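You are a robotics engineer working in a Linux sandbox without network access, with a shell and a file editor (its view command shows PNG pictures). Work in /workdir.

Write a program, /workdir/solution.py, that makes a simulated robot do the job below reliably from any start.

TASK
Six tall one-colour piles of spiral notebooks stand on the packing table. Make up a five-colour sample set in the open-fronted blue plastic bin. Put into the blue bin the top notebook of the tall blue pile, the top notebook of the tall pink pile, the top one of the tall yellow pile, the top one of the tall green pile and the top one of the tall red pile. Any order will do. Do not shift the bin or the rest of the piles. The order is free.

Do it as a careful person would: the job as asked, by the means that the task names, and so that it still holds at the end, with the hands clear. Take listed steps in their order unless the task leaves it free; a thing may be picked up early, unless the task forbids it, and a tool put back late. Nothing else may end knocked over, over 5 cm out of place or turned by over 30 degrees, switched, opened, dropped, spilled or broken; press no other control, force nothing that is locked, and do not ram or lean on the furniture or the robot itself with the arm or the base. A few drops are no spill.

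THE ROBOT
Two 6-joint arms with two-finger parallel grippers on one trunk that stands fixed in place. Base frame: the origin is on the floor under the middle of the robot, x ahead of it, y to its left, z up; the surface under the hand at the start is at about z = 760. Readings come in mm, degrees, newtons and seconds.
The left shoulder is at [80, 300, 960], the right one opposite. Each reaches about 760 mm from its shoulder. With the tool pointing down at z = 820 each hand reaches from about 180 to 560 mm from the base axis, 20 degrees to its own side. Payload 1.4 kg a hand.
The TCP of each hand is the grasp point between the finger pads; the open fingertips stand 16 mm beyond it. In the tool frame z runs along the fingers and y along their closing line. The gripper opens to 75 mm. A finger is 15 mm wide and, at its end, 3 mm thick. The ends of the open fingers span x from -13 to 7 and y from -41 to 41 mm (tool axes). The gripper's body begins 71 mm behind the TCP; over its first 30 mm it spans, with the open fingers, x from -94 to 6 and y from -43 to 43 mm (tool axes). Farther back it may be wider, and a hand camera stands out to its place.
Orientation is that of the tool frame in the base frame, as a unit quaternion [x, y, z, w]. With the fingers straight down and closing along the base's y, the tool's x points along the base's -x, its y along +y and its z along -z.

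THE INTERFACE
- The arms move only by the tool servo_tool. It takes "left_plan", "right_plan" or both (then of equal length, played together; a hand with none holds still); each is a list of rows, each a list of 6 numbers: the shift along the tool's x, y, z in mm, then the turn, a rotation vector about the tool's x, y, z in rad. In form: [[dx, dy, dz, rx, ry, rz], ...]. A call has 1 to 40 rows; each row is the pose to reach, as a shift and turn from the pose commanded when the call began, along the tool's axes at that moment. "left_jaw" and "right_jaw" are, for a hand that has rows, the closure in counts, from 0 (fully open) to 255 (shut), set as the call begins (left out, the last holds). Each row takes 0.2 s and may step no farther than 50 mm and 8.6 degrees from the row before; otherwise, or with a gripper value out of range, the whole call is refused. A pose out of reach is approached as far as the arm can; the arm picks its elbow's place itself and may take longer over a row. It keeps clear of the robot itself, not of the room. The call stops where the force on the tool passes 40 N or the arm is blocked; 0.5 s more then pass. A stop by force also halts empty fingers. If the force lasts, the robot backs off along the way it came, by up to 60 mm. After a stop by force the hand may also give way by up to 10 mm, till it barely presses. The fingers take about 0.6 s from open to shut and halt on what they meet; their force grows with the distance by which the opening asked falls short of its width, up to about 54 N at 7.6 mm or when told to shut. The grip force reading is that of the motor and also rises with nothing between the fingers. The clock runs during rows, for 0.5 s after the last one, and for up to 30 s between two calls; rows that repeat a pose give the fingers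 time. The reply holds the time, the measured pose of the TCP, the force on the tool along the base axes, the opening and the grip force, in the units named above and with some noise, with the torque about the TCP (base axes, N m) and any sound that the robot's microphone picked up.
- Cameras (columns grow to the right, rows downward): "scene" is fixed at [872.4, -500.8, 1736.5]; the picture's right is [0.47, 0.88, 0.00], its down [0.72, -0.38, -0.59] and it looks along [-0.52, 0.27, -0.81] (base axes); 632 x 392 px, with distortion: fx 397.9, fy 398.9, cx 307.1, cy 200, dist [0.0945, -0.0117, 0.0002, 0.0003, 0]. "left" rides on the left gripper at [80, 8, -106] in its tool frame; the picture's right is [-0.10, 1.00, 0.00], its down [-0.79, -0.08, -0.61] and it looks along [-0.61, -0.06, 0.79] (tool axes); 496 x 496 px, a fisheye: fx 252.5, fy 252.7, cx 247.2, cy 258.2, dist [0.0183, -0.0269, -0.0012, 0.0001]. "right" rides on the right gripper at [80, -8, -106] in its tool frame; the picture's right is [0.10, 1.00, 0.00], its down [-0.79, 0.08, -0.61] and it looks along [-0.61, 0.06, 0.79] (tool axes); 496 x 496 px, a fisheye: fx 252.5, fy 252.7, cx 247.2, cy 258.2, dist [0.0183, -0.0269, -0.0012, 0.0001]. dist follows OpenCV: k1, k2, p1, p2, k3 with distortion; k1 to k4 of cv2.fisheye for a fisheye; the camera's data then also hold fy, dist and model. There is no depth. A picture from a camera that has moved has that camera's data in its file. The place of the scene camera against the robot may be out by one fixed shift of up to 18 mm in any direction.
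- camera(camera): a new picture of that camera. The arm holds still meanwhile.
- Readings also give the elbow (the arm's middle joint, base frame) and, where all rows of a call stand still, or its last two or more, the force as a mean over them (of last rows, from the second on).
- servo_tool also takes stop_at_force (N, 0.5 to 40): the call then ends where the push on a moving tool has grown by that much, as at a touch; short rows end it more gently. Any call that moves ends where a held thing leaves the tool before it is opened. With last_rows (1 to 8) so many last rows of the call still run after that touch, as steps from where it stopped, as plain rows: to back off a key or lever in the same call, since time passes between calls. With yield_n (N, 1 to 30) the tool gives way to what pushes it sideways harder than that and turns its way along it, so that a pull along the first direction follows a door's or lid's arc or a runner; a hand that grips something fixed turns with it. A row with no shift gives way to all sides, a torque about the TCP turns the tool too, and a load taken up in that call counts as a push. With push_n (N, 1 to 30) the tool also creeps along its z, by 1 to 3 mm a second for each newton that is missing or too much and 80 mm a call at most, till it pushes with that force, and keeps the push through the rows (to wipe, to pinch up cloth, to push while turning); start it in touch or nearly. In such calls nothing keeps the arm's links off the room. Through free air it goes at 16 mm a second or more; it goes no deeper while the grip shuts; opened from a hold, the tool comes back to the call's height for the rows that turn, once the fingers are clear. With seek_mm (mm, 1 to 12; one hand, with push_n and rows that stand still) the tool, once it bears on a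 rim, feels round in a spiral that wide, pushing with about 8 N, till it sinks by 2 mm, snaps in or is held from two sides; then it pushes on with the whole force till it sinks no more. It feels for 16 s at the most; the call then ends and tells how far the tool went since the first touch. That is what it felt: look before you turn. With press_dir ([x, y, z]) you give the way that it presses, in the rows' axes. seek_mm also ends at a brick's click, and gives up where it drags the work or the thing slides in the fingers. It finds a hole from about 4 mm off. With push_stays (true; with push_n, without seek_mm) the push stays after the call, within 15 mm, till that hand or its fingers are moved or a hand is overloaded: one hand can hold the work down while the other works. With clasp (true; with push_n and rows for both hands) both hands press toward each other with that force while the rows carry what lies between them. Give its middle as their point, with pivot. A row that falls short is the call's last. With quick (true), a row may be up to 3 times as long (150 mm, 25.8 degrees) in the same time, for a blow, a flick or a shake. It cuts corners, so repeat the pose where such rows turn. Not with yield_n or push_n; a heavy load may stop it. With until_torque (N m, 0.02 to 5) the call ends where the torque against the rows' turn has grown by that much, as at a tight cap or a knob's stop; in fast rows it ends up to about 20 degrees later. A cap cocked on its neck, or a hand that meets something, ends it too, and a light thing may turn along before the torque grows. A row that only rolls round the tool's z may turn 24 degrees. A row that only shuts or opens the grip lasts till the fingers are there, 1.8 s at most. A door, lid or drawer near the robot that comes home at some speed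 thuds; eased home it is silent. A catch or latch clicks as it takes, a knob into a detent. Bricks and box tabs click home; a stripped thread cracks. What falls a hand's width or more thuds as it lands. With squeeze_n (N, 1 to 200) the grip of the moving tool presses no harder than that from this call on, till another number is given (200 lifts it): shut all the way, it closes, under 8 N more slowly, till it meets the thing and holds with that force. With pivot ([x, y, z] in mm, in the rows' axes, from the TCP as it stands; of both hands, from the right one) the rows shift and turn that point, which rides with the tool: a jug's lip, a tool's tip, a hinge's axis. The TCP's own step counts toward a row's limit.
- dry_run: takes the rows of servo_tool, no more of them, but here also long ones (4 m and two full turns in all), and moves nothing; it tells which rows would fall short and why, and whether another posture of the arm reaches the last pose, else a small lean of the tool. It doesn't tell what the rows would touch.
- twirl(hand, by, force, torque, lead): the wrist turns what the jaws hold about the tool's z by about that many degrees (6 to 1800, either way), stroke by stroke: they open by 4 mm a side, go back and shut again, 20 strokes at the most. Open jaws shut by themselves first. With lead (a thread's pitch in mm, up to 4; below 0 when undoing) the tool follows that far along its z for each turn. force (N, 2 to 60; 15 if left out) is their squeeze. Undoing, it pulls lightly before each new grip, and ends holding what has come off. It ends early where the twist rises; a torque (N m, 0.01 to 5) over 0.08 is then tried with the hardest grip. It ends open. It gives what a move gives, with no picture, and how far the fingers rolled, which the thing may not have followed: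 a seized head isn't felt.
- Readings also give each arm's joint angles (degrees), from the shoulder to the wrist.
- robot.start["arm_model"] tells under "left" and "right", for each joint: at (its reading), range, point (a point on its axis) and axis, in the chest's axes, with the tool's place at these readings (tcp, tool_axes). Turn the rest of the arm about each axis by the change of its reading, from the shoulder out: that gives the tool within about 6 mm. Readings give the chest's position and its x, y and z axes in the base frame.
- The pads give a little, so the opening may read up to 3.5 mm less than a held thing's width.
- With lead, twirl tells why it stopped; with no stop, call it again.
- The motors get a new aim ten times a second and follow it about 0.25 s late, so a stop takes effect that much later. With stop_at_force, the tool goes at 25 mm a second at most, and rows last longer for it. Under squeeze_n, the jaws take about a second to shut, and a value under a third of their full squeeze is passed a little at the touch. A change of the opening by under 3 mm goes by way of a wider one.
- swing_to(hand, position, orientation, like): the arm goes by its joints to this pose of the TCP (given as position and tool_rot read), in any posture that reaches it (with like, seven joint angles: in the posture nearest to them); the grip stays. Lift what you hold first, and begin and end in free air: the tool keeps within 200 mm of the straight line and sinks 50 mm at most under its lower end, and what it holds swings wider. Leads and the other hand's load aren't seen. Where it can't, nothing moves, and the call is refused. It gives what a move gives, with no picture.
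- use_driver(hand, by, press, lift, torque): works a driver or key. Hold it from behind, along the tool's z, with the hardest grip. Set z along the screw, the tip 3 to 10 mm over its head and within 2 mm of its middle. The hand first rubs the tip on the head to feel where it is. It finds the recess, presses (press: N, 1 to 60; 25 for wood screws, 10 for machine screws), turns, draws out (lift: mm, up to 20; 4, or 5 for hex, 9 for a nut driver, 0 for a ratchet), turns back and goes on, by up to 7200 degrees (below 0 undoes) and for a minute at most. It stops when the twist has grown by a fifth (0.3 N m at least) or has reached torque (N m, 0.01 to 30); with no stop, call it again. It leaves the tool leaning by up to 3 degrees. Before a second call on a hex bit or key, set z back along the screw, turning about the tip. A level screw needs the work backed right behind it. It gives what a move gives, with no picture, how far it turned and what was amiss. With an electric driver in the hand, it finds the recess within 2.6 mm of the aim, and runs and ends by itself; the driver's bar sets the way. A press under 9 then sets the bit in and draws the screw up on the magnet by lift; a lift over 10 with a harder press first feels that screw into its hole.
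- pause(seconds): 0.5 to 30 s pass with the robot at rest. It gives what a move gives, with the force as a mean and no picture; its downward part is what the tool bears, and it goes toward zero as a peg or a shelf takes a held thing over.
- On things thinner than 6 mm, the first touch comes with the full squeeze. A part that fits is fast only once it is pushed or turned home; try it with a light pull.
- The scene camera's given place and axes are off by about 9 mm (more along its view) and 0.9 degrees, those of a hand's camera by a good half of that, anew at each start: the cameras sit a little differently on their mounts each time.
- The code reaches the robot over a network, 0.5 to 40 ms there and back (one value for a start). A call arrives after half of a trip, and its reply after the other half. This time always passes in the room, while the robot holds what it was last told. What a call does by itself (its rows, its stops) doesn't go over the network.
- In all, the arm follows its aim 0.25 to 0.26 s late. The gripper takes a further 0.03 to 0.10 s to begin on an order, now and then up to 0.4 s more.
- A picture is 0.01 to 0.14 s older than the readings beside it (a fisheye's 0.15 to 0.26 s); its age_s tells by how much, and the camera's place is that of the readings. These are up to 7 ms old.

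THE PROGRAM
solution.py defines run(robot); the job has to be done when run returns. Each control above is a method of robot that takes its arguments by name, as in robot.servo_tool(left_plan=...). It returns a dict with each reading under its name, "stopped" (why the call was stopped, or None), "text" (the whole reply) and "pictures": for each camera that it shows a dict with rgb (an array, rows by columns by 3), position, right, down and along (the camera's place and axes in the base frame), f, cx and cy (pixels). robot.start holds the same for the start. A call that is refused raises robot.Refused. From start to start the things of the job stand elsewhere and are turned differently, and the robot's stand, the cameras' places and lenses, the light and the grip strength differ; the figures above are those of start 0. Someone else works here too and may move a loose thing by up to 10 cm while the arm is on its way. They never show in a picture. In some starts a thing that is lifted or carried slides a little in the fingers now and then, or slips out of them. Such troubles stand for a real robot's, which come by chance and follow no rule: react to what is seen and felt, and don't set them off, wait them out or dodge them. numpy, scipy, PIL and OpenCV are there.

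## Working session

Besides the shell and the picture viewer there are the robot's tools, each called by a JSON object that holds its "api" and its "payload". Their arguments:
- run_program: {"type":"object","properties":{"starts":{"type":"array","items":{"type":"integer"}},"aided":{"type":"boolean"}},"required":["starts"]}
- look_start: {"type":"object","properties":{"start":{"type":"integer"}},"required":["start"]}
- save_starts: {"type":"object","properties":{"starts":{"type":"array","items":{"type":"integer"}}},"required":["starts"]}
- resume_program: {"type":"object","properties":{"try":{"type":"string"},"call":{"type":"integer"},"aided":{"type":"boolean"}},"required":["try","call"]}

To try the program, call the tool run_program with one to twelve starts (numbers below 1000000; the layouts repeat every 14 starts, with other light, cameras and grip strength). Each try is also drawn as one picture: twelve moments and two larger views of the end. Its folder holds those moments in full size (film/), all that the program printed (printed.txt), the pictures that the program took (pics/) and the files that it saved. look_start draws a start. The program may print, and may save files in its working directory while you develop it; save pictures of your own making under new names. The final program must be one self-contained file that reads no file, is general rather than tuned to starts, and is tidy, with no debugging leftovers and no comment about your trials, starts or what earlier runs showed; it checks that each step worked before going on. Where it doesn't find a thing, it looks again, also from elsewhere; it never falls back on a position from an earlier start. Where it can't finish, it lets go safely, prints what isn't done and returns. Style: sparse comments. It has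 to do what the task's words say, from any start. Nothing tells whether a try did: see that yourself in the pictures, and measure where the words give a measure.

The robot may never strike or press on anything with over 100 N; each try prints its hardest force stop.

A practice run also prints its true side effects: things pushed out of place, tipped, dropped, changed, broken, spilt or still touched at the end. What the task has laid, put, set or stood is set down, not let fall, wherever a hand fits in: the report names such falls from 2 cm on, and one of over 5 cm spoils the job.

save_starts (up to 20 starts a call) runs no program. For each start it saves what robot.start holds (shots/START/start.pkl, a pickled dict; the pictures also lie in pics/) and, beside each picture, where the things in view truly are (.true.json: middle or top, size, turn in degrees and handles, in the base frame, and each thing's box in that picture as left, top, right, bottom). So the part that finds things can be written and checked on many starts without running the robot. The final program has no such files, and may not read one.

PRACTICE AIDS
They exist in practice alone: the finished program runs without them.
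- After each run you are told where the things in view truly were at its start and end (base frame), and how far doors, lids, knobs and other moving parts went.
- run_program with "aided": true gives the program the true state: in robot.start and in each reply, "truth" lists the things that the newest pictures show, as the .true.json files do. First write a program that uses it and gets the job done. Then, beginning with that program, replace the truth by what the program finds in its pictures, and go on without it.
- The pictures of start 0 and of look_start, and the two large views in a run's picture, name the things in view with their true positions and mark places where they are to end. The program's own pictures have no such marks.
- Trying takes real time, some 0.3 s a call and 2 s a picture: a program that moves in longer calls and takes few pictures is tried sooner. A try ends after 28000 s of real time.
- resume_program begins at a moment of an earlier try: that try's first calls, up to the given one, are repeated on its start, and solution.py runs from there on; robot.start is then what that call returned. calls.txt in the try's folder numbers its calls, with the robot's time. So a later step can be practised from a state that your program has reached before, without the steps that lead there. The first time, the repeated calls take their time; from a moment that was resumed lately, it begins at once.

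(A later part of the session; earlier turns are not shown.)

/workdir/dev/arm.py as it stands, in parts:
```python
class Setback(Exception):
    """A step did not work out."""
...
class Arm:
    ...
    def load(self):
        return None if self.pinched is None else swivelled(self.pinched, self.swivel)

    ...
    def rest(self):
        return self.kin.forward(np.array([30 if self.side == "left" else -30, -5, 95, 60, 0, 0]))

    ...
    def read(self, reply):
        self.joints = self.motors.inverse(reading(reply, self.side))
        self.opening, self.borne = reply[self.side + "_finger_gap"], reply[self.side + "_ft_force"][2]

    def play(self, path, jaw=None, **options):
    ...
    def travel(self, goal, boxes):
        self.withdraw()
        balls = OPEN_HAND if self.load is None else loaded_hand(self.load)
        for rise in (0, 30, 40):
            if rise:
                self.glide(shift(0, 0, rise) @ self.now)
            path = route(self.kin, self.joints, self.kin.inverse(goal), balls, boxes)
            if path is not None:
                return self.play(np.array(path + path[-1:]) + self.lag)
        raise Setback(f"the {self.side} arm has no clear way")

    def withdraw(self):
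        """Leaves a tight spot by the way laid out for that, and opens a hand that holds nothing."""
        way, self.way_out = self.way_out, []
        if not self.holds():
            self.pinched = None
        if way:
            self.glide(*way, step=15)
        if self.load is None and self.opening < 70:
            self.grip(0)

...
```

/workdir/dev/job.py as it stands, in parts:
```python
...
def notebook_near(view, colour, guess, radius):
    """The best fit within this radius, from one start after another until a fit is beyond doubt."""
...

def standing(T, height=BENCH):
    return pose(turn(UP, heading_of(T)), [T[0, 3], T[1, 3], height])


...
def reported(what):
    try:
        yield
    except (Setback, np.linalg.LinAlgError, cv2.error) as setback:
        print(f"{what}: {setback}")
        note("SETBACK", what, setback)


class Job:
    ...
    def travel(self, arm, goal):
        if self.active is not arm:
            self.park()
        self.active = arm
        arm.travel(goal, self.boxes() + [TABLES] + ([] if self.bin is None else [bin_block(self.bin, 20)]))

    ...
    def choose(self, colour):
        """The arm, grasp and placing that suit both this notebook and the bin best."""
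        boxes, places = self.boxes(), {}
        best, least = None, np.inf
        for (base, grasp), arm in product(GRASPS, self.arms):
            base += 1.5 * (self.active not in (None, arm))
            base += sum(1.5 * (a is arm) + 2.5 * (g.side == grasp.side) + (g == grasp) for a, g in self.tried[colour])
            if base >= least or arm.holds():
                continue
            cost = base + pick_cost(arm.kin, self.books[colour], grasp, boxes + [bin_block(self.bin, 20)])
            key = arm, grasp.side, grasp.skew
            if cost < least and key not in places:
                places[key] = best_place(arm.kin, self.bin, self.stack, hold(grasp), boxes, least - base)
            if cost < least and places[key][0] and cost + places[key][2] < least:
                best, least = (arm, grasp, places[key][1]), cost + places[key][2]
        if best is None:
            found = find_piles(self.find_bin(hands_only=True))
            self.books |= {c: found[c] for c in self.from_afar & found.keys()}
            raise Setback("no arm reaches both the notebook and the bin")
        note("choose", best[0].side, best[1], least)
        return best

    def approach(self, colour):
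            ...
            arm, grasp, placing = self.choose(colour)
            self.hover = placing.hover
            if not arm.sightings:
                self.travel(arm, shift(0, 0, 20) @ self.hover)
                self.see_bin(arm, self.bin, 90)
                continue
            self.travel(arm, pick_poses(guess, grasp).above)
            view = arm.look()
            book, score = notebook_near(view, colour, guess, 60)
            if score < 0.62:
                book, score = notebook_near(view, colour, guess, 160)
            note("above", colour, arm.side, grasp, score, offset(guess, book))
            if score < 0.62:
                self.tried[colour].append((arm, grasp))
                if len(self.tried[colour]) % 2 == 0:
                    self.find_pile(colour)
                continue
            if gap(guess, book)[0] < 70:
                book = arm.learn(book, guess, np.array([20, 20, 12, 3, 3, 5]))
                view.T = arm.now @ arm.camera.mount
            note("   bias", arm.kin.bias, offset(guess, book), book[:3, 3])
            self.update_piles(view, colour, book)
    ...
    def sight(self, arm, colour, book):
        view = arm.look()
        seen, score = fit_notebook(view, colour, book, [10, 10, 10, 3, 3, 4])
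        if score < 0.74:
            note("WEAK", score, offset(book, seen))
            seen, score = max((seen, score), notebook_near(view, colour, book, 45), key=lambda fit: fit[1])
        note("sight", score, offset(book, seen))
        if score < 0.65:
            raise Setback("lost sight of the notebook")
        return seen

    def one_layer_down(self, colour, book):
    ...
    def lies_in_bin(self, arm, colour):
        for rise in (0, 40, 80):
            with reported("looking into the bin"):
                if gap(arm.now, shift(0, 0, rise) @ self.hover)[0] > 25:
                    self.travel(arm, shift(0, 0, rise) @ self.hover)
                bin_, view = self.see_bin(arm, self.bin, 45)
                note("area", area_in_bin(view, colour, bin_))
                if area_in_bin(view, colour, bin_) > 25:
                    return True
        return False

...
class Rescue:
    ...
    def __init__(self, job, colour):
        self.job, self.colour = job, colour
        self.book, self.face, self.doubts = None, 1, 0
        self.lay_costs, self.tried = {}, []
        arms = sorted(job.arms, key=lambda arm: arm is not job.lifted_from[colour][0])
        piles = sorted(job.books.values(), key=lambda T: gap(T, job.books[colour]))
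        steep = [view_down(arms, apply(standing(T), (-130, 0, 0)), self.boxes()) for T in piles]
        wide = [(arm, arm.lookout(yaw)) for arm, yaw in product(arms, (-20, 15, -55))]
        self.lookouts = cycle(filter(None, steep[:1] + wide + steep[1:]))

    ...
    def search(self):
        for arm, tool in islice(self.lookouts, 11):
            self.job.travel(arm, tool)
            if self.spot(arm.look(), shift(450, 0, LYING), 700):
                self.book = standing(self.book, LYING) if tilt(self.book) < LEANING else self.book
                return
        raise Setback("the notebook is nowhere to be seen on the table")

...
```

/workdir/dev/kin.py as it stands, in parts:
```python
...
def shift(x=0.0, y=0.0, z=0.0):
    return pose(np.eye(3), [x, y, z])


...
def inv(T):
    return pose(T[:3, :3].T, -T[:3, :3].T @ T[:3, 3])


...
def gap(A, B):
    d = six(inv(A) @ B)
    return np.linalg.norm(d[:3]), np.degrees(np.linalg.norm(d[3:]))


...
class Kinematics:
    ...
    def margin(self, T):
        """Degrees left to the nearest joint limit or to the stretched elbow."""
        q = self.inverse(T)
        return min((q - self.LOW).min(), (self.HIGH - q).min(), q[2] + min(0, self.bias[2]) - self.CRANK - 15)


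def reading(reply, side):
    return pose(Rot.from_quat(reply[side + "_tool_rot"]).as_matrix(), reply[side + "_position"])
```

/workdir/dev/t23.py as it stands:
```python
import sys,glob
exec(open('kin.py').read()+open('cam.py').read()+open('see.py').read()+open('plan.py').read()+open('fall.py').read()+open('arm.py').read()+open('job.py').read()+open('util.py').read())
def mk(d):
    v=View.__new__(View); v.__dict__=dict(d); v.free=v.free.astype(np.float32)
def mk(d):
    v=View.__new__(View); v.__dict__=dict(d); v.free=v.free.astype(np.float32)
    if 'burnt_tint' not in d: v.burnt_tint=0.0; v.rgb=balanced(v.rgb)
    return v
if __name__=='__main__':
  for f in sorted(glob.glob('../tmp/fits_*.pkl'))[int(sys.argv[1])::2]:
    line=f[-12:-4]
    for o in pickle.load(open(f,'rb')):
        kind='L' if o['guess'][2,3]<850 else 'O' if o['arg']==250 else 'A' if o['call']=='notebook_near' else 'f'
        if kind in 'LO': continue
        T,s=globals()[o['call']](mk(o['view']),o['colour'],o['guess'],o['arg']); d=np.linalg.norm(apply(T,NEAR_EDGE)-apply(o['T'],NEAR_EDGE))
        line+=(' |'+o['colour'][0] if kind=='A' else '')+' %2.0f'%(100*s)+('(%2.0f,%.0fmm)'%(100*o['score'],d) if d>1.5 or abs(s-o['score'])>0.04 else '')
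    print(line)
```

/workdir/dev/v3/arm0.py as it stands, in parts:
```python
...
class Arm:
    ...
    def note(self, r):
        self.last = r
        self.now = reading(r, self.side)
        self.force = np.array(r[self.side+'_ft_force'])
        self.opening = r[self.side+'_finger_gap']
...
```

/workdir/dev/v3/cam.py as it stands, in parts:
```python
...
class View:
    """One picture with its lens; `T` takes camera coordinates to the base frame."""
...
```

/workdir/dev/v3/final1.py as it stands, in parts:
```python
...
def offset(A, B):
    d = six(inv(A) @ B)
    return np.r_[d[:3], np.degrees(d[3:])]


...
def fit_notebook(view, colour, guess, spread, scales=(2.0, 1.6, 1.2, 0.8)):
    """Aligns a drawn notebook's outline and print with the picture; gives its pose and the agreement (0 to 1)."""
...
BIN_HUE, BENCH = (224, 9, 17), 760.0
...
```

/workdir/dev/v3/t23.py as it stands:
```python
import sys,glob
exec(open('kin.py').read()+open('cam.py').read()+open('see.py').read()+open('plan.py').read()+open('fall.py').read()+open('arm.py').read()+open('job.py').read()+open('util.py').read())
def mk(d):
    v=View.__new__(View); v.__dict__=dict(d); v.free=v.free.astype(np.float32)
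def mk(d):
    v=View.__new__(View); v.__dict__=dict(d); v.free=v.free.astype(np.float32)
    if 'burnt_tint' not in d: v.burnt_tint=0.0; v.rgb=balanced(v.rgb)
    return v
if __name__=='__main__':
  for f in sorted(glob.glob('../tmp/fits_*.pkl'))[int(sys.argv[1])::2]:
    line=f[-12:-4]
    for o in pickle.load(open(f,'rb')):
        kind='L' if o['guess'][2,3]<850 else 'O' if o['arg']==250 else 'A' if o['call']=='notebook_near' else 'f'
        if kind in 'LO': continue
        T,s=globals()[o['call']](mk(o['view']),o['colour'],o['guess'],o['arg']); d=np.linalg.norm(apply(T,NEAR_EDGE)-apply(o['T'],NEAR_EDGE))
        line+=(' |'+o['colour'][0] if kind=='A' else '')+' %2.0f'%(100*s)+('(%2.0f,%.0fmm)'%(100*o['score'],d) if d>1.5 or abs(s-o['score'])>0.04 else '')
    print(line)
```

View /workdir/tmp/m.png

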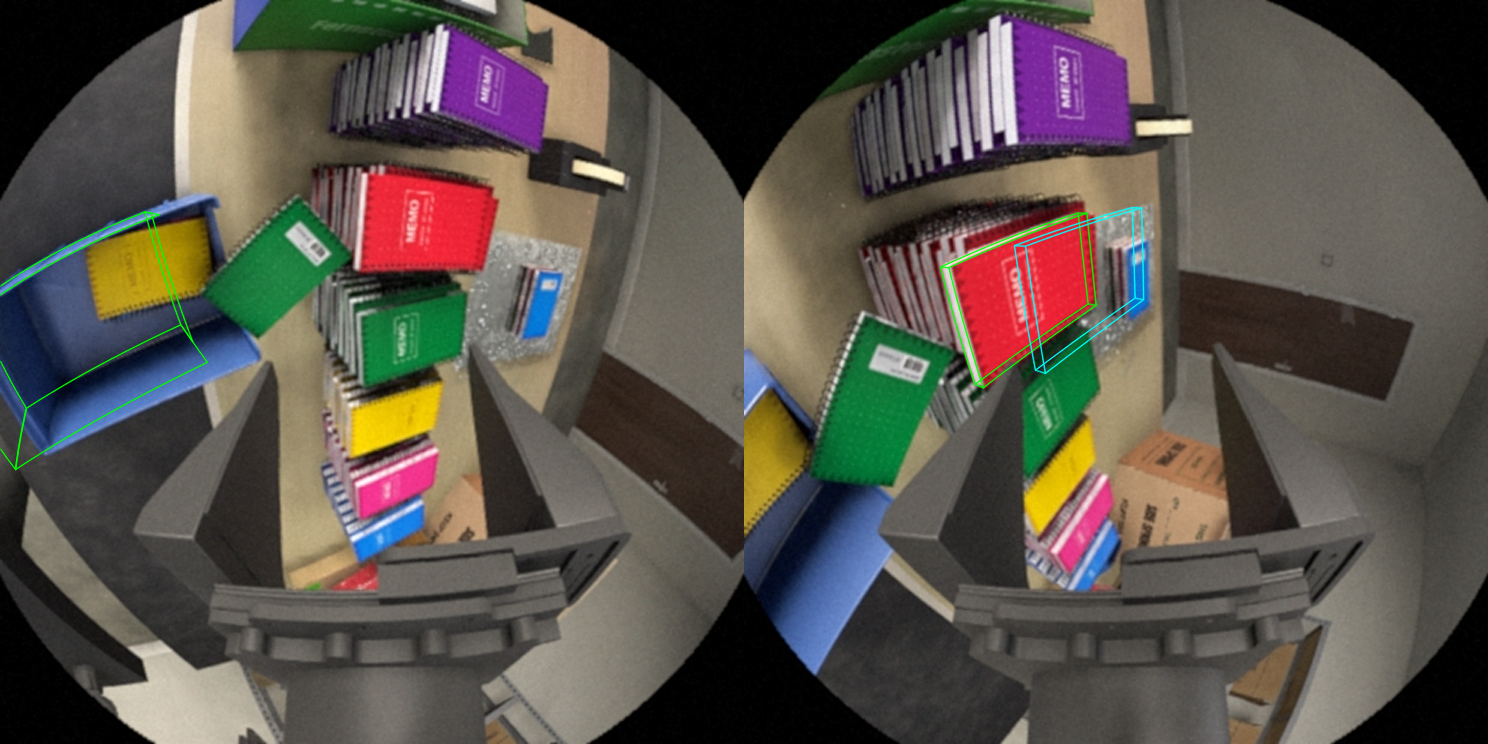

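```bash
cd /workdir/dev && cat > t128.py <<'EOF'
__name__='x'; exec(open('t23.py').read())
import os
allv=[]
for f in sorted(glob.glob('../runs/04[5-9]*/log.pkl')):
    L=pickle.load(open(f,'rb')); n=0; given={}; last={}
    for i,(k,r) in enumerate(L):
        if k=='start':
            for s in ('left','right'):
                if s in r['pictures']: given[s]=inv(reading(r,s))@View(r['pictures'][s]).T; last[s]=reading(r,s)
        if k=='move':
            for s in given: last[s]=reading(r,s)
            m=r
        if k=='look':
            for s in given:
                if s in r['pictures']:
                    p=r['pictures'][s]; d=np.linalg.norm((last[s]@given[s])[:3,3]-p['position']); allv.append(d)
                    if d>2.0: print(f.split('/')[2],n,s,'%.1f'%d,m['aim']-m['joints'],m['joints'])
            n+=1
print(len(allv),np.percentile(allv,[50,90,99]))
L=pickle.load(open('../runs/049_start7/log.pkl','rb')); n=0
for i,(k,r) in enumerate(L):
    if k=='look': n+=1
    if k=='move' and n in (36,37): print(r['text'][150:900]); print(np.array(r['order']['left_plan']).round(2).tolist())
EOF
python3 t128.py | cut -c1-900 | tail -50
```

```text
049_start3 21 left 2.2 [ 0.1  0.9  0.1 -0.3  0.1  0.2] [-17.3  35.6 106.6 -27.7 -16.8 -97.4]
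049_start3 22 left 2.1 [ 0.3  0.9 -0.6  0.5  0.2  0.4] [-17.1  39.  100.  -23.5 -16.8 -96.8]
049_start6 2 right 2.2 [-0.2 -0.6  0.  -0.2 -0.   0.2] [ 26.8  27.9  94.3  -1.8  25.2 101.4]
049_start6 4 right 2.3 [-0.2  0.4 -0.8  1.1  0.1 -0.3] [ 24.9  43.5  88.4 -13.9  23.3  98.1]
049_start6 6 right 2.3 [ 0.1 -0.8  0.   0.   0.5  0.2] [27.  28.2 90.   0.5 25.  99. ]
049_start6 10 right 2.5 [-0.2 -1.1  0.8 -1.   0.5  0.2] [ 36.4  42.7  69.8  11.1  32.5 106. ]
049_start6 11 right 2.2 [-0.3 -1.2 -0.  -0.4 -0.4 -0.5] [ 35.5  52.4  71.   -2.5  32.6 104.9]
049_start6 12 right 2.3 [-0.  -0.7 -0.3  0.2  0.1  0.1] [ 34.6  55.9  64.    0.8  31.9 103.5]
049_start6 13 right 2.2 [-0.1  0.8 -0.6  0.3 -0.  -0.3] [ 33.4  61.   54.    5.7  30.6 102.9]
049_start6 47 right 2.1 [ 0.2  0.6  0.3 -1.   0.4  0.4] [25.8 29.3 89.4  0.3 23.4 99.4]
049_start6 48 right 2.0 [-0.4  0.9 -0.8  0.4 -0.6 -0.5] [ 18.5  44.3  90.1 -19.1   6.9  93.2]
049_start6 49 right 2.2 [-0.1  1.  -0.7  0.4  0.1 -0.3] [ 17.9  47.7  83.9 -15.3   6.3  92.3]
435 [1.2 1.7 2.2]
, 0.08]
left_finger_gap: 74.6
left_grip_force: 0.0
left_joint angles: [-5.4, 41.4, 0.0, 22.6, 77.6, 93.0, -86.3]
left_elbow: [254.0, 318.0, 1157.7]
right_position: [340.6, -460.8, 1054.8]
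right_tool_rot: [0.247, 0.934, -0.067, 0.248]
right_ft_force: [-0.5, -0.1, -0.1]
right_torque: [0.01, 0.01, 0.03]
right_finger_gap: 75.0
right_grip_force: 0.0
right_joint angles: [-29.7, -4.9, 0.0, 94.4, 60.7, 90.2, -0.1]
right_elbow: [57.8, -299.0, 1222.8]
left joints allow a turn about the tool's z of: [30.0, 0.0]
chest position: [-0.1, 0.1, 960.1]
chest axes: [[1.0, 0.0, 0.0], [0.0, 1.0, 0.0], [0.0, 0.0, 1.0]]
[[-0.01, 2.06, -3.3, 0.0, -0.0, -0.0], [-0.86, 19.58, -11.32, -0.06, -0.0, -0.0], [-2.06, 44.07, -22.38, -0.15, -0.01, -0.01], [-3.03, 65.56, -34.11, -0.24, -0.02, -0.01], [-4.51, 67.2, -13.66, -0.2, -0.02, -0.01], [-5.12, 66.98, -4.2, -0.18, -0.01, -0.01], [-5.12, 66.98, -4.2, -0.18, -0.01, -0.01]]
0.07]
left_finger_gap: 74.6
left_grip_force: 0.1
left_joint angles: [-12.6, 21.9, 0.0, 99.2, 0.5, 79.0, -95.1]
left_elbow: [175.9, 326.0, 1205.0]
right_position: [340.5, -460.8, 1054.8]
right_tool_rot: [0.247, 0.934, -0.067, 0.248]
right_ft_force: [0.5, 0.3, 0.1]
right_torque: [0.03, 0.01, 0.03]
right_finger_gap: 75.0
right_grip_force: 0.0
right_joint angles: [-29.7, -4.9, 0.0, 94.4, 60.7, 90.2, -0.1]
right_elbow: [57.8, -299.0, 1222.8]
left joints allow a turn about the tool's z of: [20.0, -220.0]
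chest position: [-0.1, 0.1, 960.1]
chest axes: [[1.0, 0.0, 0.0], [0.0, 1.0, 0.0], [0.0, 0.0, 1.0]]
[[0.21, 4.69, 5.9, -0.02, -0.01, 0.0], [1.16, 15.59, 21.57, -0.06, -0.03, 0.0], [3.39, 27.03, 43.54, -0.13, -0.05, 0.01], [7.07, 33.75, 67.68, -0.21, -0.08, 0.02], [11.72, 32.78, 89.76, -0.29, -0.1, 0.04], [16.4, 24.38, 106.59, -0.37, -0.12, 0.06], [20.19, 11.86, 116.98, -0.44, -0.14, 0.08], [22.55, 0.48, 121.86, -0.49, -0.14, 0.09], [23.35, -4.31, 123.18, -0.51, -0.15, 0.1], [23.35, -4.31, 123.18, -0.51, -0.15, 0.1]]
```

```bash
cd /workdir/dev && cat > t129.py <<'EOF'
__name__='x'; exec(open('t23.py').read())
A=[]
for f in sorted(glob.glob('../runs/0[1-4]*/log.pkl')):
    try: L=pickle.load(open(f,'rb'))
    except Exception as e: continue
    n=0; m=None
    for i,(k,r) in enumerate(L):
        if k=='move': m=r
        if k=='look':
            if m is not None and 'aim' in m and m['side'] in r['pictures']:
                d=m['aim']-m['joints']; A.append(d)
                if np.abs(d).max()>1.9: print(f.split('/')[2],n,d,m['joints'],len(m['order'][m['side']+'_plan']))
            n+=1
A=np.array(A); print(len(A),np.percentile(A,[0.5,5,50,95,99.5],axis=0))
EOF
python3 t129.py | cut -c1-200 | tail -50; grep -n -A32 "^def route" plan.py; grep -n -A8 "def margin" kin.py
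```

```text
027_start160 37 [ 0.3  1.9  0.8  0.1  1.9 -0.1] [-28.4  14.8 109.5  38.2 -31.5  13.3] 7
037_start0 8 [ 0.3  0.9 -0.9  6.3 -0.7  0.2] [ 17.9  56.   39.   81.2 -63.   -7.9] 4
037_start0 9 [ 0.1  1.1  0.2 12.3 -0.5  0.5] [ 18.5  63.6  20.3  75.2 -63.1  -7.9] 6
037_start0 17 [ 0.   1.9 -3.3 10.1 -0.3 -0.3] [ 22.   57.6  23.8  77.4 -54.6   6.4] 4
037_start1 46 [-0.   1.5 -4.1  2.5  0.4  0. ] [-49.3  46.4  24.6  85.   20.5 -53.3] 8
037_start2 42 [ 0.2  1.1 -1.9  1.1  0.6  0.2] [ 49.3  46.2  50.3  64.3  46.7 -14.1] 11
038_start1 46 [-0.   1.6 -4.2  2.5 -0.1  0.1] [-49.6  46.3  24.7  85.   20.5 -53.6] 8
038_start2 7 [ 0.2 -0.5  1.9 -1.5  1.2 -0.2] [52.8 54.9 39.9 73.3 54.9 -3.7] 30
038_start2 17 [ 0.2  0.9 -2.4  1.5  0.3  0. ] [ 46.5  56.2  22.9  86.   39.1 -13.8] 10
038_start2 18 [ 0.1 -1.5  2.6 -1.1 -0.1  0. ] [ 46.4  55.7  17.9  88.6  38.8 -14.1] 5
040_start1 13 [-0.3  0.1 -2.3  1.1 -0.3  0.1] [ 12.7  51.2  52.1  49.5 -27.2  24.7] 10
040_start1 16 [-0.3  0.1 -2.3  1.1 -0.3  0.1] [ 12.7  51.2  52.1  49.5 -27.2  24.7] 10
041_start2 81 [ 0.6  0.7 -1.3  1.9  0.4  1.3] [ 2.6 28.9 90.1 69.3 47.8 46.4] 20
041_start2 113 [ 0.8  0.5 -1.2  2.2  0.4  1.4] [ 3.  26.5 93.5 65.1 48.4 42.7] 19
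041_start2 121 [ 1.1  0.3 -0.8  2.   0.7  1.5] [ 2.9 25.9 93.9 64.8 48.3 40.9] 19
041_start2 125 [ 0.8  0.4 -1.   2.1  0.5  1.5] [ 3.3 25.3 94.9 64.2 48.5 41.4] 19
041_start2 133 [ 1.1  0.2 -0.9  2.2  0.7  1.6] [ 3.5 24.3 96.9 61.  48.7 38.8] 18
041_start2 137 [ 1.1  0.1 -0.7  2.   0.6  1.6] [ 3.8 23.5 97.8 60.  48.5 37.5] 18
041_start2 141 [ 1.   0.3 -1.1  2.5  0.5  1.7] [ 3.9 22.5 99.2 58.7 48.6 35.7] 17
041_start2 145 [ 0.9  0.3 -1.1  2.5  0.4  1.6] [  4.3  21.9 100.3  57.3  48.8  35.3] 17
041_start2 149 [ 1.   0.3 -1.2  2.8  0.5  1.9] [  4.1  21.4 100.8  56.5  48.5  33.8] 17
041_start2 153 [ 1.   0.4 -1.1  2.4  0.6  1.4] [  4.2  20.8 101.5  56.2  48.5  34. ] 17
041_start2 157 [ 1.1  0.2 -1.   2.7  0.7  1.8] [  4.5  20.5 102.2  54.9  48.4  32.9] 17
041_start2 161 [ 0.9  0.1 -0.6  1.9  0.4  1.4] [ 0.3 31.  83.9 75.  40.2 37.5] 20
041_start2 165 [ 1.1  0.1 -0.5  2.   0.7  1.7] [-0.  30.8 84.6 73.8 39.5 36.4] 20
041_start2 166 [ 0.7  0.1 -0.5  2.   0.2  1.6] [ 0.  39.7 75.  84.2 47.1 61. ] 7
041_start2 169 [ 0.9 -1.6 -0.1  1.9  0.2  1.4] [-0.9 39.8 74.7 83.7 45.7 60.2] 10
041_start2 170 [ 1.1 -0.  -1.9  1.6  0.3  1.3] [37.8 17.4 80.9 52.  36.7 91.5] 19
041_start2 172 [ 0.4  1.9 -2.8  2.9 -0.4  1.1] [39.3 55.  47.9 66.6 37.1 93. ] 14
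041_start2 173 [ 1.  -0.  -2.1  2.2  0.7  1.3] [39.4 20.8 84.5 46.  36.4 92.9] 4
045_start159 22 [ 0.1 -2.   1.3 -0.8  0.6  0.1] [ 11.4  49.2  55.1  47.2 -10.7  85.1] 3
045_start159 25 [-0.1 -2.   1.3 -1.   0.4  0.1] [ 11.4  49.1  55.8  46.7 -10.9  85.1] 3
046_start159 8 [-0.3 -1.   3.1 -1.6 -0.3  0.2] [-54.6  43.7  31.5  88.1  -0.1  -0.1] 23
046_start159 14 [ 0.2 -0.7  2.9 -1.5 -0.1 -0.4] [54.8 43.7 30.7 88.2 -0.   0.1] 23
046_start159 18 [ 0.2 -0.5  2.7 -1.7 -0.3  0.3] [-20.3  42.9  33.7  87.2  -0.2   0.2] 15
046_start159 19 [ 0.3  1.  -2.8  1.1 -0.3  0.2] [15.  41.2 40.2 83.9 -0.   0.2] 13
046_start159 26 [ 0.5 -0.9  2.9 -1.2  0.2 -0.2] [54.3 43.4 32.2 87.4 -0.4 -0.2] 23
048_start159 10 [-0.2 -0.2  2.1 -1.5 -0.4  0.6] [-34.8  46.3  40.4  67.2  -2.1  84.6] 34
048_start159 16 [ 0.   1.5 -2.   0.9  0.1  0.2] [-6.8 57.6 55.6 25.3 36.3 70.5] 2
049_start13 47 [-0.   2.3 -3.4  2.3 -0.2  0. ] [ 38.2  48.3  23.9  79.5  26.2 -21.9] 9
049_start3 5 [ 0.2  1.6 -2.1  1.5  0.4  0.1] [-42.2  73.9  37.6  -2.1 -41.7  74.6] 4
049_start6 9 [ 0.  -0.6  2.  -0.5 -0.2  0. ] [50.2 54.  19.5 74.1 -5.5 82. ] 6
049_start7 27 [ 0.2  1.1  1.6 -2.   0.3  0.2] [ 7.3 26.5 88.4 46.1 -2.5 88.5] 5
049_start7 36 [-0.   1.4 -1.9  9.8 -0.2 -0.2] [ 5.4 41.5 22.4 77.7 -3.  86.3] 7
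049_start7 37 [-0.  -0.8  2.1 -1.  -0.1  0.3] [12.7 21.9 99.1  0.6 11.1 95.1] 10
4053 [[-0.6 -1.7 -1.9 -1.7 -1.4 -0.8]
 [-0.4 -1.1 -1.1 -1.1 -0.7 -0.5]
 [ 0.   0.5 -0.  -0.1 -0.   0. ]
 [ 0.4  1.1  0.9  0.9  0.7  0.6]
 [ 0.8  1.7  1.7  2.   1.3  1.3]]
193:def route(kin, start, goal, balls, boxes):
194-    """A path through joint space, arched as much as it takes to stay clear."""
195-    needed = min(25, room(kin, [kin.forward(start), kin.forward(goal)], balls, boxes) - 2)
196-    for arch in (0, 5, 10, 16, 24, 32):
197-        def joints(share):
198-            q = start + (goal - start) * share + np.sin(np.pi * share) * np.array([0, -arch, 0, 0, 0, 0])
199-            return np.clip(q, kin.LOW, kin.HIGH)
200-
201-        path = [kin.forward(joints(share)) for share in np.linspace(0, 1, 25)]
202-        if room(kin, path, balls, boxes) >= needed:
203-            steps = np.array([gap(A, B) for A, B in zip(path, path[1:])]).max(0)
204-            rows = int(np.ceil(1.5 * 24 * max(steps[0] / 40, steps[1] / 7))) + 1
205-            t = np.arange(1, rows + 1) / rows
206-            return [joints(share) for share in t * t * (3 - 2 * t)]
207-    return None
125:    def margin(self, T):
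126-        """Degrees left to the nearest joint limit or to the stretched elbow."""
127-        q = self.inverse(T)
128-        return min((q - self.LOW).min(), (self.HIGH - q).min(), q[2] + min(0, self.bias[2]) - self.CRANK - 15)
129-
130-
131-def reading(reply, side):
132-    return pose(Rot.from_quat(reply[side + "_tool_rot"]).as_matrix(), reply[side + "_position"])
```

```bash
cd /workdir/dev && mkdir -p v4 && cp kin.py cam.py see.py plan.py fall.py arm.py job.py v4/ && python3 - <<'EOF'
import re
s=open('arm.py').read()
old="""            if path is not None:
                return self.play(np.array(path + path[-1:]) + self.lag)
"""
new="""            if path is not None:
                self.play(np.array(path + path[-1:]) + np.clip(self.lag, -1.5, 1.5))
                # Pictures are older than their readings, so an arm that trails gets time to come to rest.
                return self.play([self.aim] * 3 * int(np.abs(self.lag).max() > 1.6))
"""
assert old in s; s=s.replace(old,new); open('arm.py','w').write(s)

s=open('job.py').read()
old="""        for rise in (0, 40, 80):
            with reported("looking into the bin"):
                if gap(arm.now, shift(0, 0, rise) @ self.hover)[0] > 25:
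                    self.travel(arm, shift(0, 0, rise) @ self.hover)
"""
new="""        higher = [shift(0, 0, rise) @ self.hover for rise in (40, 80)]
        overhead = arm.lookout_over(self.bin)
        for tool in [self.hover] + [T for T in higher if arm.kin.margin(T) > 0] + [overhead]:
            with reported("looking into the bin"):
                if gap(arm.now, tool)[0] > 25:
                    self.travel(arm, tool)
"""
assert old in s
print(s.count('view_down'))
EOF
grep -n -A22 "^def view_down" fall.py; grep -n "area" ../runs/0[2-4]*/notes.txt | awk '{print int($2/10)*10}' | sort -n | uniq -c | tr '\n' ';'; grep -n -A8 "area [0-9]\.\|area 1[0-9]\.\|area 2[0-4]\." ../runs/02[06]*/notes.txt | grep area | cut -c1-80
```

```text
1
55:def view_down(arms, spot, boxes):
56-    """An arm and a tool pose that look at this spot steeply enough to see it behind the bin."""
57-    for pitch, arm, roll in product((15, 25, 35), arms, (90, -90)):
58-        tool = shift(*spot) @ facing(spot - arm.kin.foot, 0) @ pointing(pitch, roll) @ shift(0, 0, -240)
59-        if min(4 * arm.kin.margin(tool), room(arm.kin, [tool], OPEN_HAND, boxes)) > 30:
60-            return arm, tool
61-    return None
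62-
63-
64-def lay_poses(kin, bin_, stack, grip, lay, boxes):
65-    """Lowers the notebook page edge first, so that its cover hangs shut, and lays it over. Gives poses and a cost."""
66-    along, heading, aside, steep = lay
67-    level = BIN_FLOOR + LAYER * len(stack)
68-    middle = np.clip(stack[-1][0, 3] if stack else 0, -25, 25) + along
69-    edge = shift(middle, 0, level) @ spin(UP, heading) @ shift(0, aside)
70-
71-    def over(deg):
72-        coil = bin_ @ edge @ spin(AHEAD, -deg) @ shift(0, -COVER_SPAN)
73-        return coil @ spin(AHEAD, max(0, deg - steep)) @ shift(*-COIL) @ grip
74-
75-    def space(*tools):
76-        reach = min(map(kin.margin, tools))
77-        return reach if reach < 3 else min(2 * reach, room(kin, tools, loaded_hand(grip), boxes + bin_sides(bin_)))
     51 0;      1 30;      8 50;      3 60;     22 70;     44 80;     30 90;     12 100;      1 110;grep: ../runs/02[06]*/notes.txt: No such file or directory
```

```bash
cd /workdir/dev && python3 - <<'EOF'
s=open('job.py').read()
def rep(old,new):
    global s
    assert s.count(old)==1,old
    s=s.replace(old,new)
rep("""        for rise in (0, 40, 80):
            with reported("looking into the bin"):
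                if gap(arm.now, shift(0, 0, rise) @ self.hover)[0] > 25:
                    self.travel(arm, shift(0, 0, rise) @ self.hover)
""","""        higher = [shift(0, 0, rise) @ self.hover for rise in (35, 70)]
        for tool in [self.hover] + [T for T in higher if arm.kin.margin(T) > 0]:
            with reported("looking into the bin"):
                if gap(arm.now, tool)[0] > 25:
                    self.travel(arm, tool)
""")
rep("""            self.books |= {c: found[c] for c in self.from_afar & found.keys()}
""","""            self.books |= {c: found[c] for c in (self.from_afar | {colour}) & found.keys()}
""")
rep("""        seen, score = fit_notebook(view, colour, book, [10, 10, 10, 3, 3, 4])
        if score < 0.74:
            note("WEAK", score, offset(book, seen))
            seen, score = max((seen, score), notebook_near(view, colour, book, 45), key=lambda fit: fit[1])
        note("sight", score, offset(book, seen))
        if score < 0.65:
            raise Setback("lost sight of the notebook")
        return seen
""","""        fit = fit_notebook(view, colour, book, [10, 10, 10, 3, 3, 4])
        if fit[1] < 0.74:
            note("WEAK", fit[1], offset(book, fit[0]))
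            fit = max(fit, notebook_near(view, colour, book, 45), key=lambda fit: credit(*fit, book, 10, 4))
        note("sight", fit[1], offset(book, fit[0]))
        if credit(*fit, book, 10, 4) < 0.6:
            raise Setback("lost sight of the notebook")
        return fit[0]
""")
rep("""            book, score = notebook_near(view, colour, guess, 60)
            if score < 0.62:
                book, score = notebook_near(view, colour, guess, 160)
            note("above", colour, arm.side, grasp, score, offset(guess, book))
            if score < 0.62:
                self.tried""","""            for radius in (60, 160):
                book, score = notebook_near(view, colour, guess, radius)
                note("above", colour, arm.side, grasp, score, offset(guess, book))
                if max(score, credit(book, score, guess, 30, 10)) > 0.62:
                    break
            else:
                self.tried""")
rep("""def standing(T, height=BENCH):""","""def credit(T, score, expected, mm, degrees):
    \"\"\"Glare washes out the print, so a weak fit counts if it lies as expected; one that has turned counts less.\"\"\"
    far, angle = gap(T, expected)
    return score + 0.15 * np.exp(-(far / mm) ** 2 - (angle / degrees) ** 2) - 0.02 * max(0, angle - degrees)


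def standing(T, height=BENCH):""")
open('job.py','w').write(s)
EOF
sed -n '/def approach/,/def update_piles/p' job.py; grep -h "^above" ../runs/0[2-4]*/notes.txt | awk '{for(i=1;i<=NF;i++) if($i ~ /^0\.[0-9][0-9]$/){ if ($i<0.66 && $i>0.4) print; break}}' | cut -c1-120; sed -n '/def pinch/,/def lift/p' job.py | sed -n 17,32p
```

```text
    def approach(self, colour):
        """Brings a hand above the notebook and finds it there."""
        if self.bin is None:
            self.find_bin()
        if colour not in self.books:
            self.find_pile(colour)
        for _ in range(5):
            guess = self.books[colour]
            arm, grasp, placing = self.choose(colour)
            self.hover = placing.hover
            if not arm.sightings:
                self.travel(arm, shift(0, 0, 20) @ self.hover)
                self.see_bin(arm, self.bin, 90)
                continue
            self.travel(arm, pick_poses(guess, grasp).above)
            view = arm.look()
            for radius in (60, 160):
                book, score = notebook_near(view, colour, guess, radius)
                note("above", colour, arm.side, grasp, score, offset(guess, book))
                if max(score, credit(book, score, guess, 30, 10)) > 0.62:
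                    break
            else:
                self.tried[colour].append((arm, grasp))
                if len(self.tried[colour]) % 2 == 0:
                    self.find_pile(colour)
                continue
            if gap(guess, book)[0] < 70:
                book = arm.learn(book, guess, np.array([20, 20, 12, 3, 3, 5]))
                view.T = arm.now @ arm.camera.mount
            note("   bias", arm.kin.bias, offset(guess, book), book[:3, 3])
            self.update_piles(view, colour, book)
            if gap(guess, book)[0] < 50 and pick_cost(arm.kin, book, grasp, [bin_block(self.bin, 10)]) < 7:
                return arm, grasp, book
        raise Setback("no steady view of the notebook")

    def update_piles(self, view, colour, book):
above blue right (1, 25, -22) 0.46 [32.3 -1.7 -7.   3.  -1.  10.1]
above blue right (1, 25, -22) 0.44 [34.2 -3.  -8.8  2.9 -1.2 10. ]
above blue right (1, 25, -22) 0.44 [33.7 -2.1 -8.4  3.  -1.4 10.1]
above yellow left (1, 25, -32) 0.53 [13.9  7.9 -6.6  2.4 -1.2  0.1]
above yellow left (1, 25, -32) 0.54 [13.8  5.8 -7.5  2.3 -1.4  0.1]
above yellow left (1, 25, -22) 0.54 [ 60.  -11.7 -12.7   2.8  -1.4   2.1]
above yellow left (1, 25, -32) 0.54 [ 17.   27.4 -14.6   2.2  -1.5   2.3]
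above yellow left (-1, 25, 32) 0.62 [ 46.9  -4.5 -22.    1.2  -1.1   0.3]
above yellow left (1, 25, -10) 0.55 [-2.3  4.7  6.8  2.3 -1.2  2.1]
above yellow left (-1, 35, 10) 0.64 [ 1.2  2.2 -0.5  1.1 -1.3  0. ]
above blue left (1, 25, -22) 0.41 [ 34.3 -18.4 -20.2   1.6  -3.3   9.6]
above blue left (1, 25, -22) 0.41 [ 33.7 -17.9 -19.4   1.6  -3.2   9.5]
above blue right (1, 25, 0) 0.65 [-22.2 -33.8  23.    0.9  -4.6   1.1]
above yellow right (-1, 25, 10) 0.65 [18.3  3.9 -9.6 -0.5 -1.9  0.7]
above yellow right (-1, 25, 0) 0.63 [19.6 16.1 -3.   0.2 -1.9 -9.2]
            self.waiting.remove(colour)
            raise Setback("the notebook is no longer on its pile")
        sighting = arm, arm.joints, inv(arm.now) @ book
        for _ in range(2):
            poses = pick_poses(book, grasp)
            arm.settle(poses.under, 2.5, step=8)
            pushed = apply(inv(book) @ self.sight(arm, colour, book), NEAR_EDGE) - NEAR_EDGE
            note("under", pushed, offset(poses.under, arm.now))
            if pushed[0] > 10 or abs(pushed[2]) > 6:
                raise Setback("the finger did not get under the notebook")
            if pushed[0] < 3.5:
                break
            book = book @ shift(min(pushed[0], 6))
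        arm.way_out.insert(0, poses.under)
        arm.settle(poses.shut, 3, step=8)
        arm.grip(255)
```

```bash
cd /workdir/dev && python3 - <<'EOF'
s=open('arm.py').read()
old=s[s.index("            if path is not None:\n                self.play("):s.index("    def withdraw")]
new="""            if path is not None:
                break
        else:
            raise Setback(f"the {self.side} arm has no clear way")
        self.play(np.array(path + path[-1:]) + np.clip(self.lag, -1.5, 1.5))
        # Pictures are older than their readings, so an arm that trails gets time to come to rest.
        if np.abs(self.lag).max() > 1.6:
            self.play([self.aim] * 3)

"""
s=s.replace(old,new); open('arm.py','w').write(s)
EOF
sh build.sh final; python3 lint.py; cat strip.py; sed -n 1,74p kin.py; cat fall.py | sed -n 1,54p
```

```text
1829 lines; long: []
[] False
import sys,re
sys.stdout.write(''.join(l for l in sys.stdin if not re.match(r'\s*(note|held)\(',l)))
"""Pinches the top notebook of five piles by its overhanging end and lays each one into the blue bin."""
from collections import namedtuple
from contextlib import contextmanager
from copy import copy
from itertools import cycle, islice, product

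import cv2
import numpy as np
from scipy.optimize import least_squares
from scipy.spatial.transform import Rotation as Rot

AHEAD, LEFT, UP = np.eye(3)


def unit(v):
    return np.asarray(v, float) / np.linalg.norm(v, axis=-1, keepdims=True)


def turn(axis, deg):
    return cv2.Rodrigues(unit(axis) * np.radians(deg))[0]


def cross(a, b):
    return np.array([a[1] * b[2] - a[2] * b[1], a[2] * b[0] - a[0] * b[2], a[0] * b[1] - a[1] * b[0]])


def pose(R, p):
    T = np.eye(4)
    T[:3, :3], T[:3, 3] = R, p
    return T


def shift(x=0.0, y=0.0, z=0.0):
    return pose(np.eye(3), [x, y, z])


def spin(axis, deg, about=(0.0, 0.0, 0.0)):
    R = turn(axis, deg)
    return pose(R, about - R @ about)


def inv(T):
    return pose(T[:3, :3].T, -T[:3, :3].T @ T[:3, 3])


def apply(T, pts):
    return np.asarray(pts, float) @ T[:3, :3].T + T[:3, 3]


def six(T):
    return np.r_[T[:3, 3], Rot.from_matrix(T[:3, :3]).as_rotvec()]


def from_six(v):
    return pose(cv2.Rodrigues(np.array(v[3:], float))[0], v[:3])


def gap(A, B):
    d = six(inv(A) @ B)
    return np.linalg.norm(d[:3]), np.degrees(np.linalg.norm(d[3:]))


def between(A, B, share):
    return A @ from_six(six(inv(A) @ B) * share)


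def heading_of(T):
    return np.degrees(np.arctan2(T[1, 0], T[0, 0]))


def levelled(T):
    return pose(turn(UP, heading_of(T)), T[:3, 3])




# A notebook that lies flat is wider than the fingers open; only its coil stands out enough to be nipped.
COIL, COIL_TILT, COVER_SPAN, LYING = np.array([0.0, -35.0, -THICK / 2]), 35.0, 78.0, BENCH + 9
NIP_OPENING, JOINED_TIPS, LEANING = 22, 1, 30
SURFACE = (np.eye(4), np.array([0.0, -1500, 0]), np.array([1500.0, 1500, BENCH]))

# hand: the tool in the frame of the notebook; goal: the pose to slide the notebook to, if any.
Touch = namedtuple("Touch", "arm hand opening goal")
Lay = namedtuple("Lay", "hover arc lying")


def pointing(pitch, roll):
    """The tool with the lowest corner of its fingertips at the origin, pitched from straight down toward x."""
    R = turn(LEFT, -pitch) @ np.array([-AHEAD, LEFT, -UP]).T @ turn(UP, roll)
    return pose(R, -min((R @ (x, 0, 16) for x in (4.7, -10.3)), key=lambda corner: corner[2]))


NIPS = [shift(*COIL) @ spin(AHEAD, COIL_TILT) @ pointing(pitch, roll)
        for pitch in (20, -20, 0, 35, -35) for roll in (0, 180)]


def tilt(book):
    return np.degrees(np.arccos(np.clip(book[2, 2], -1, 1)))


def facing(direction, yaw):
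    return spin(UP, np.degrees(np.arctan2(direction[1], direction[0])) + yaw)


def standing_off(book, hand, distances=(0, 45, 90, 135)):
    return [shift(*distance * unit(book[:3, 2] + 0.4 * UP)) @ book @ hand for distance in distances]


def face_corners(book):
    return apply(book, [(x, y, 0) for x in (-62.5, 62.5) for y in (-38, 41)])


def top_edge(book):
    corners = face_corners(book)
    return np.average(corners, 0, np.exp((corners[:, 2] - BENCH) / 12))


def slack(kin, tools, opening, boxes):
    """The least of the joints' margin and the clearance of a hand whose fingertips may touch the table."""
    reach = np.inf
    for T in tools:
        reach = min(reach, 2 * kin.margin(T))
        if reach < 0:
            return reach
    balls = hand_balls(opening)
    return min(reach, room(kin, tools, balls, boxes), 2 * room(kin, tools, balls[balls[:, 2] < -50], [SURFACE]))
```

```bash
cd /workdir/dev && python3 - <<'EOF'
s=open('kin.py').read()
old=s.split('\n')[0]
new='''"""Pinches the top notebook of five piles by its overhanging end and lays each one into the blue bin.

A notebook that slips out on the way is sought on the table afterwards and picked up by its coil.
"""'''
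open('kin.py','w').write(s.replace(old,new,1))
EOF
sh build.sh final; python3 lint.py; python3 -c "
import ast,re
s=open('../solution.py').read(); ast.parse(s)
print([l for l in s.split('\n') if re.search(r'\b(note|held)\(|truth|pickle|open\(',l)])"; cp ../solution.py final3.py; mkdir -p v5; cp kin.py cam.py see.py plan.py fall.py arm.py job.py v5/
```

```text
1832 lines; long: []
[] False
[]
```

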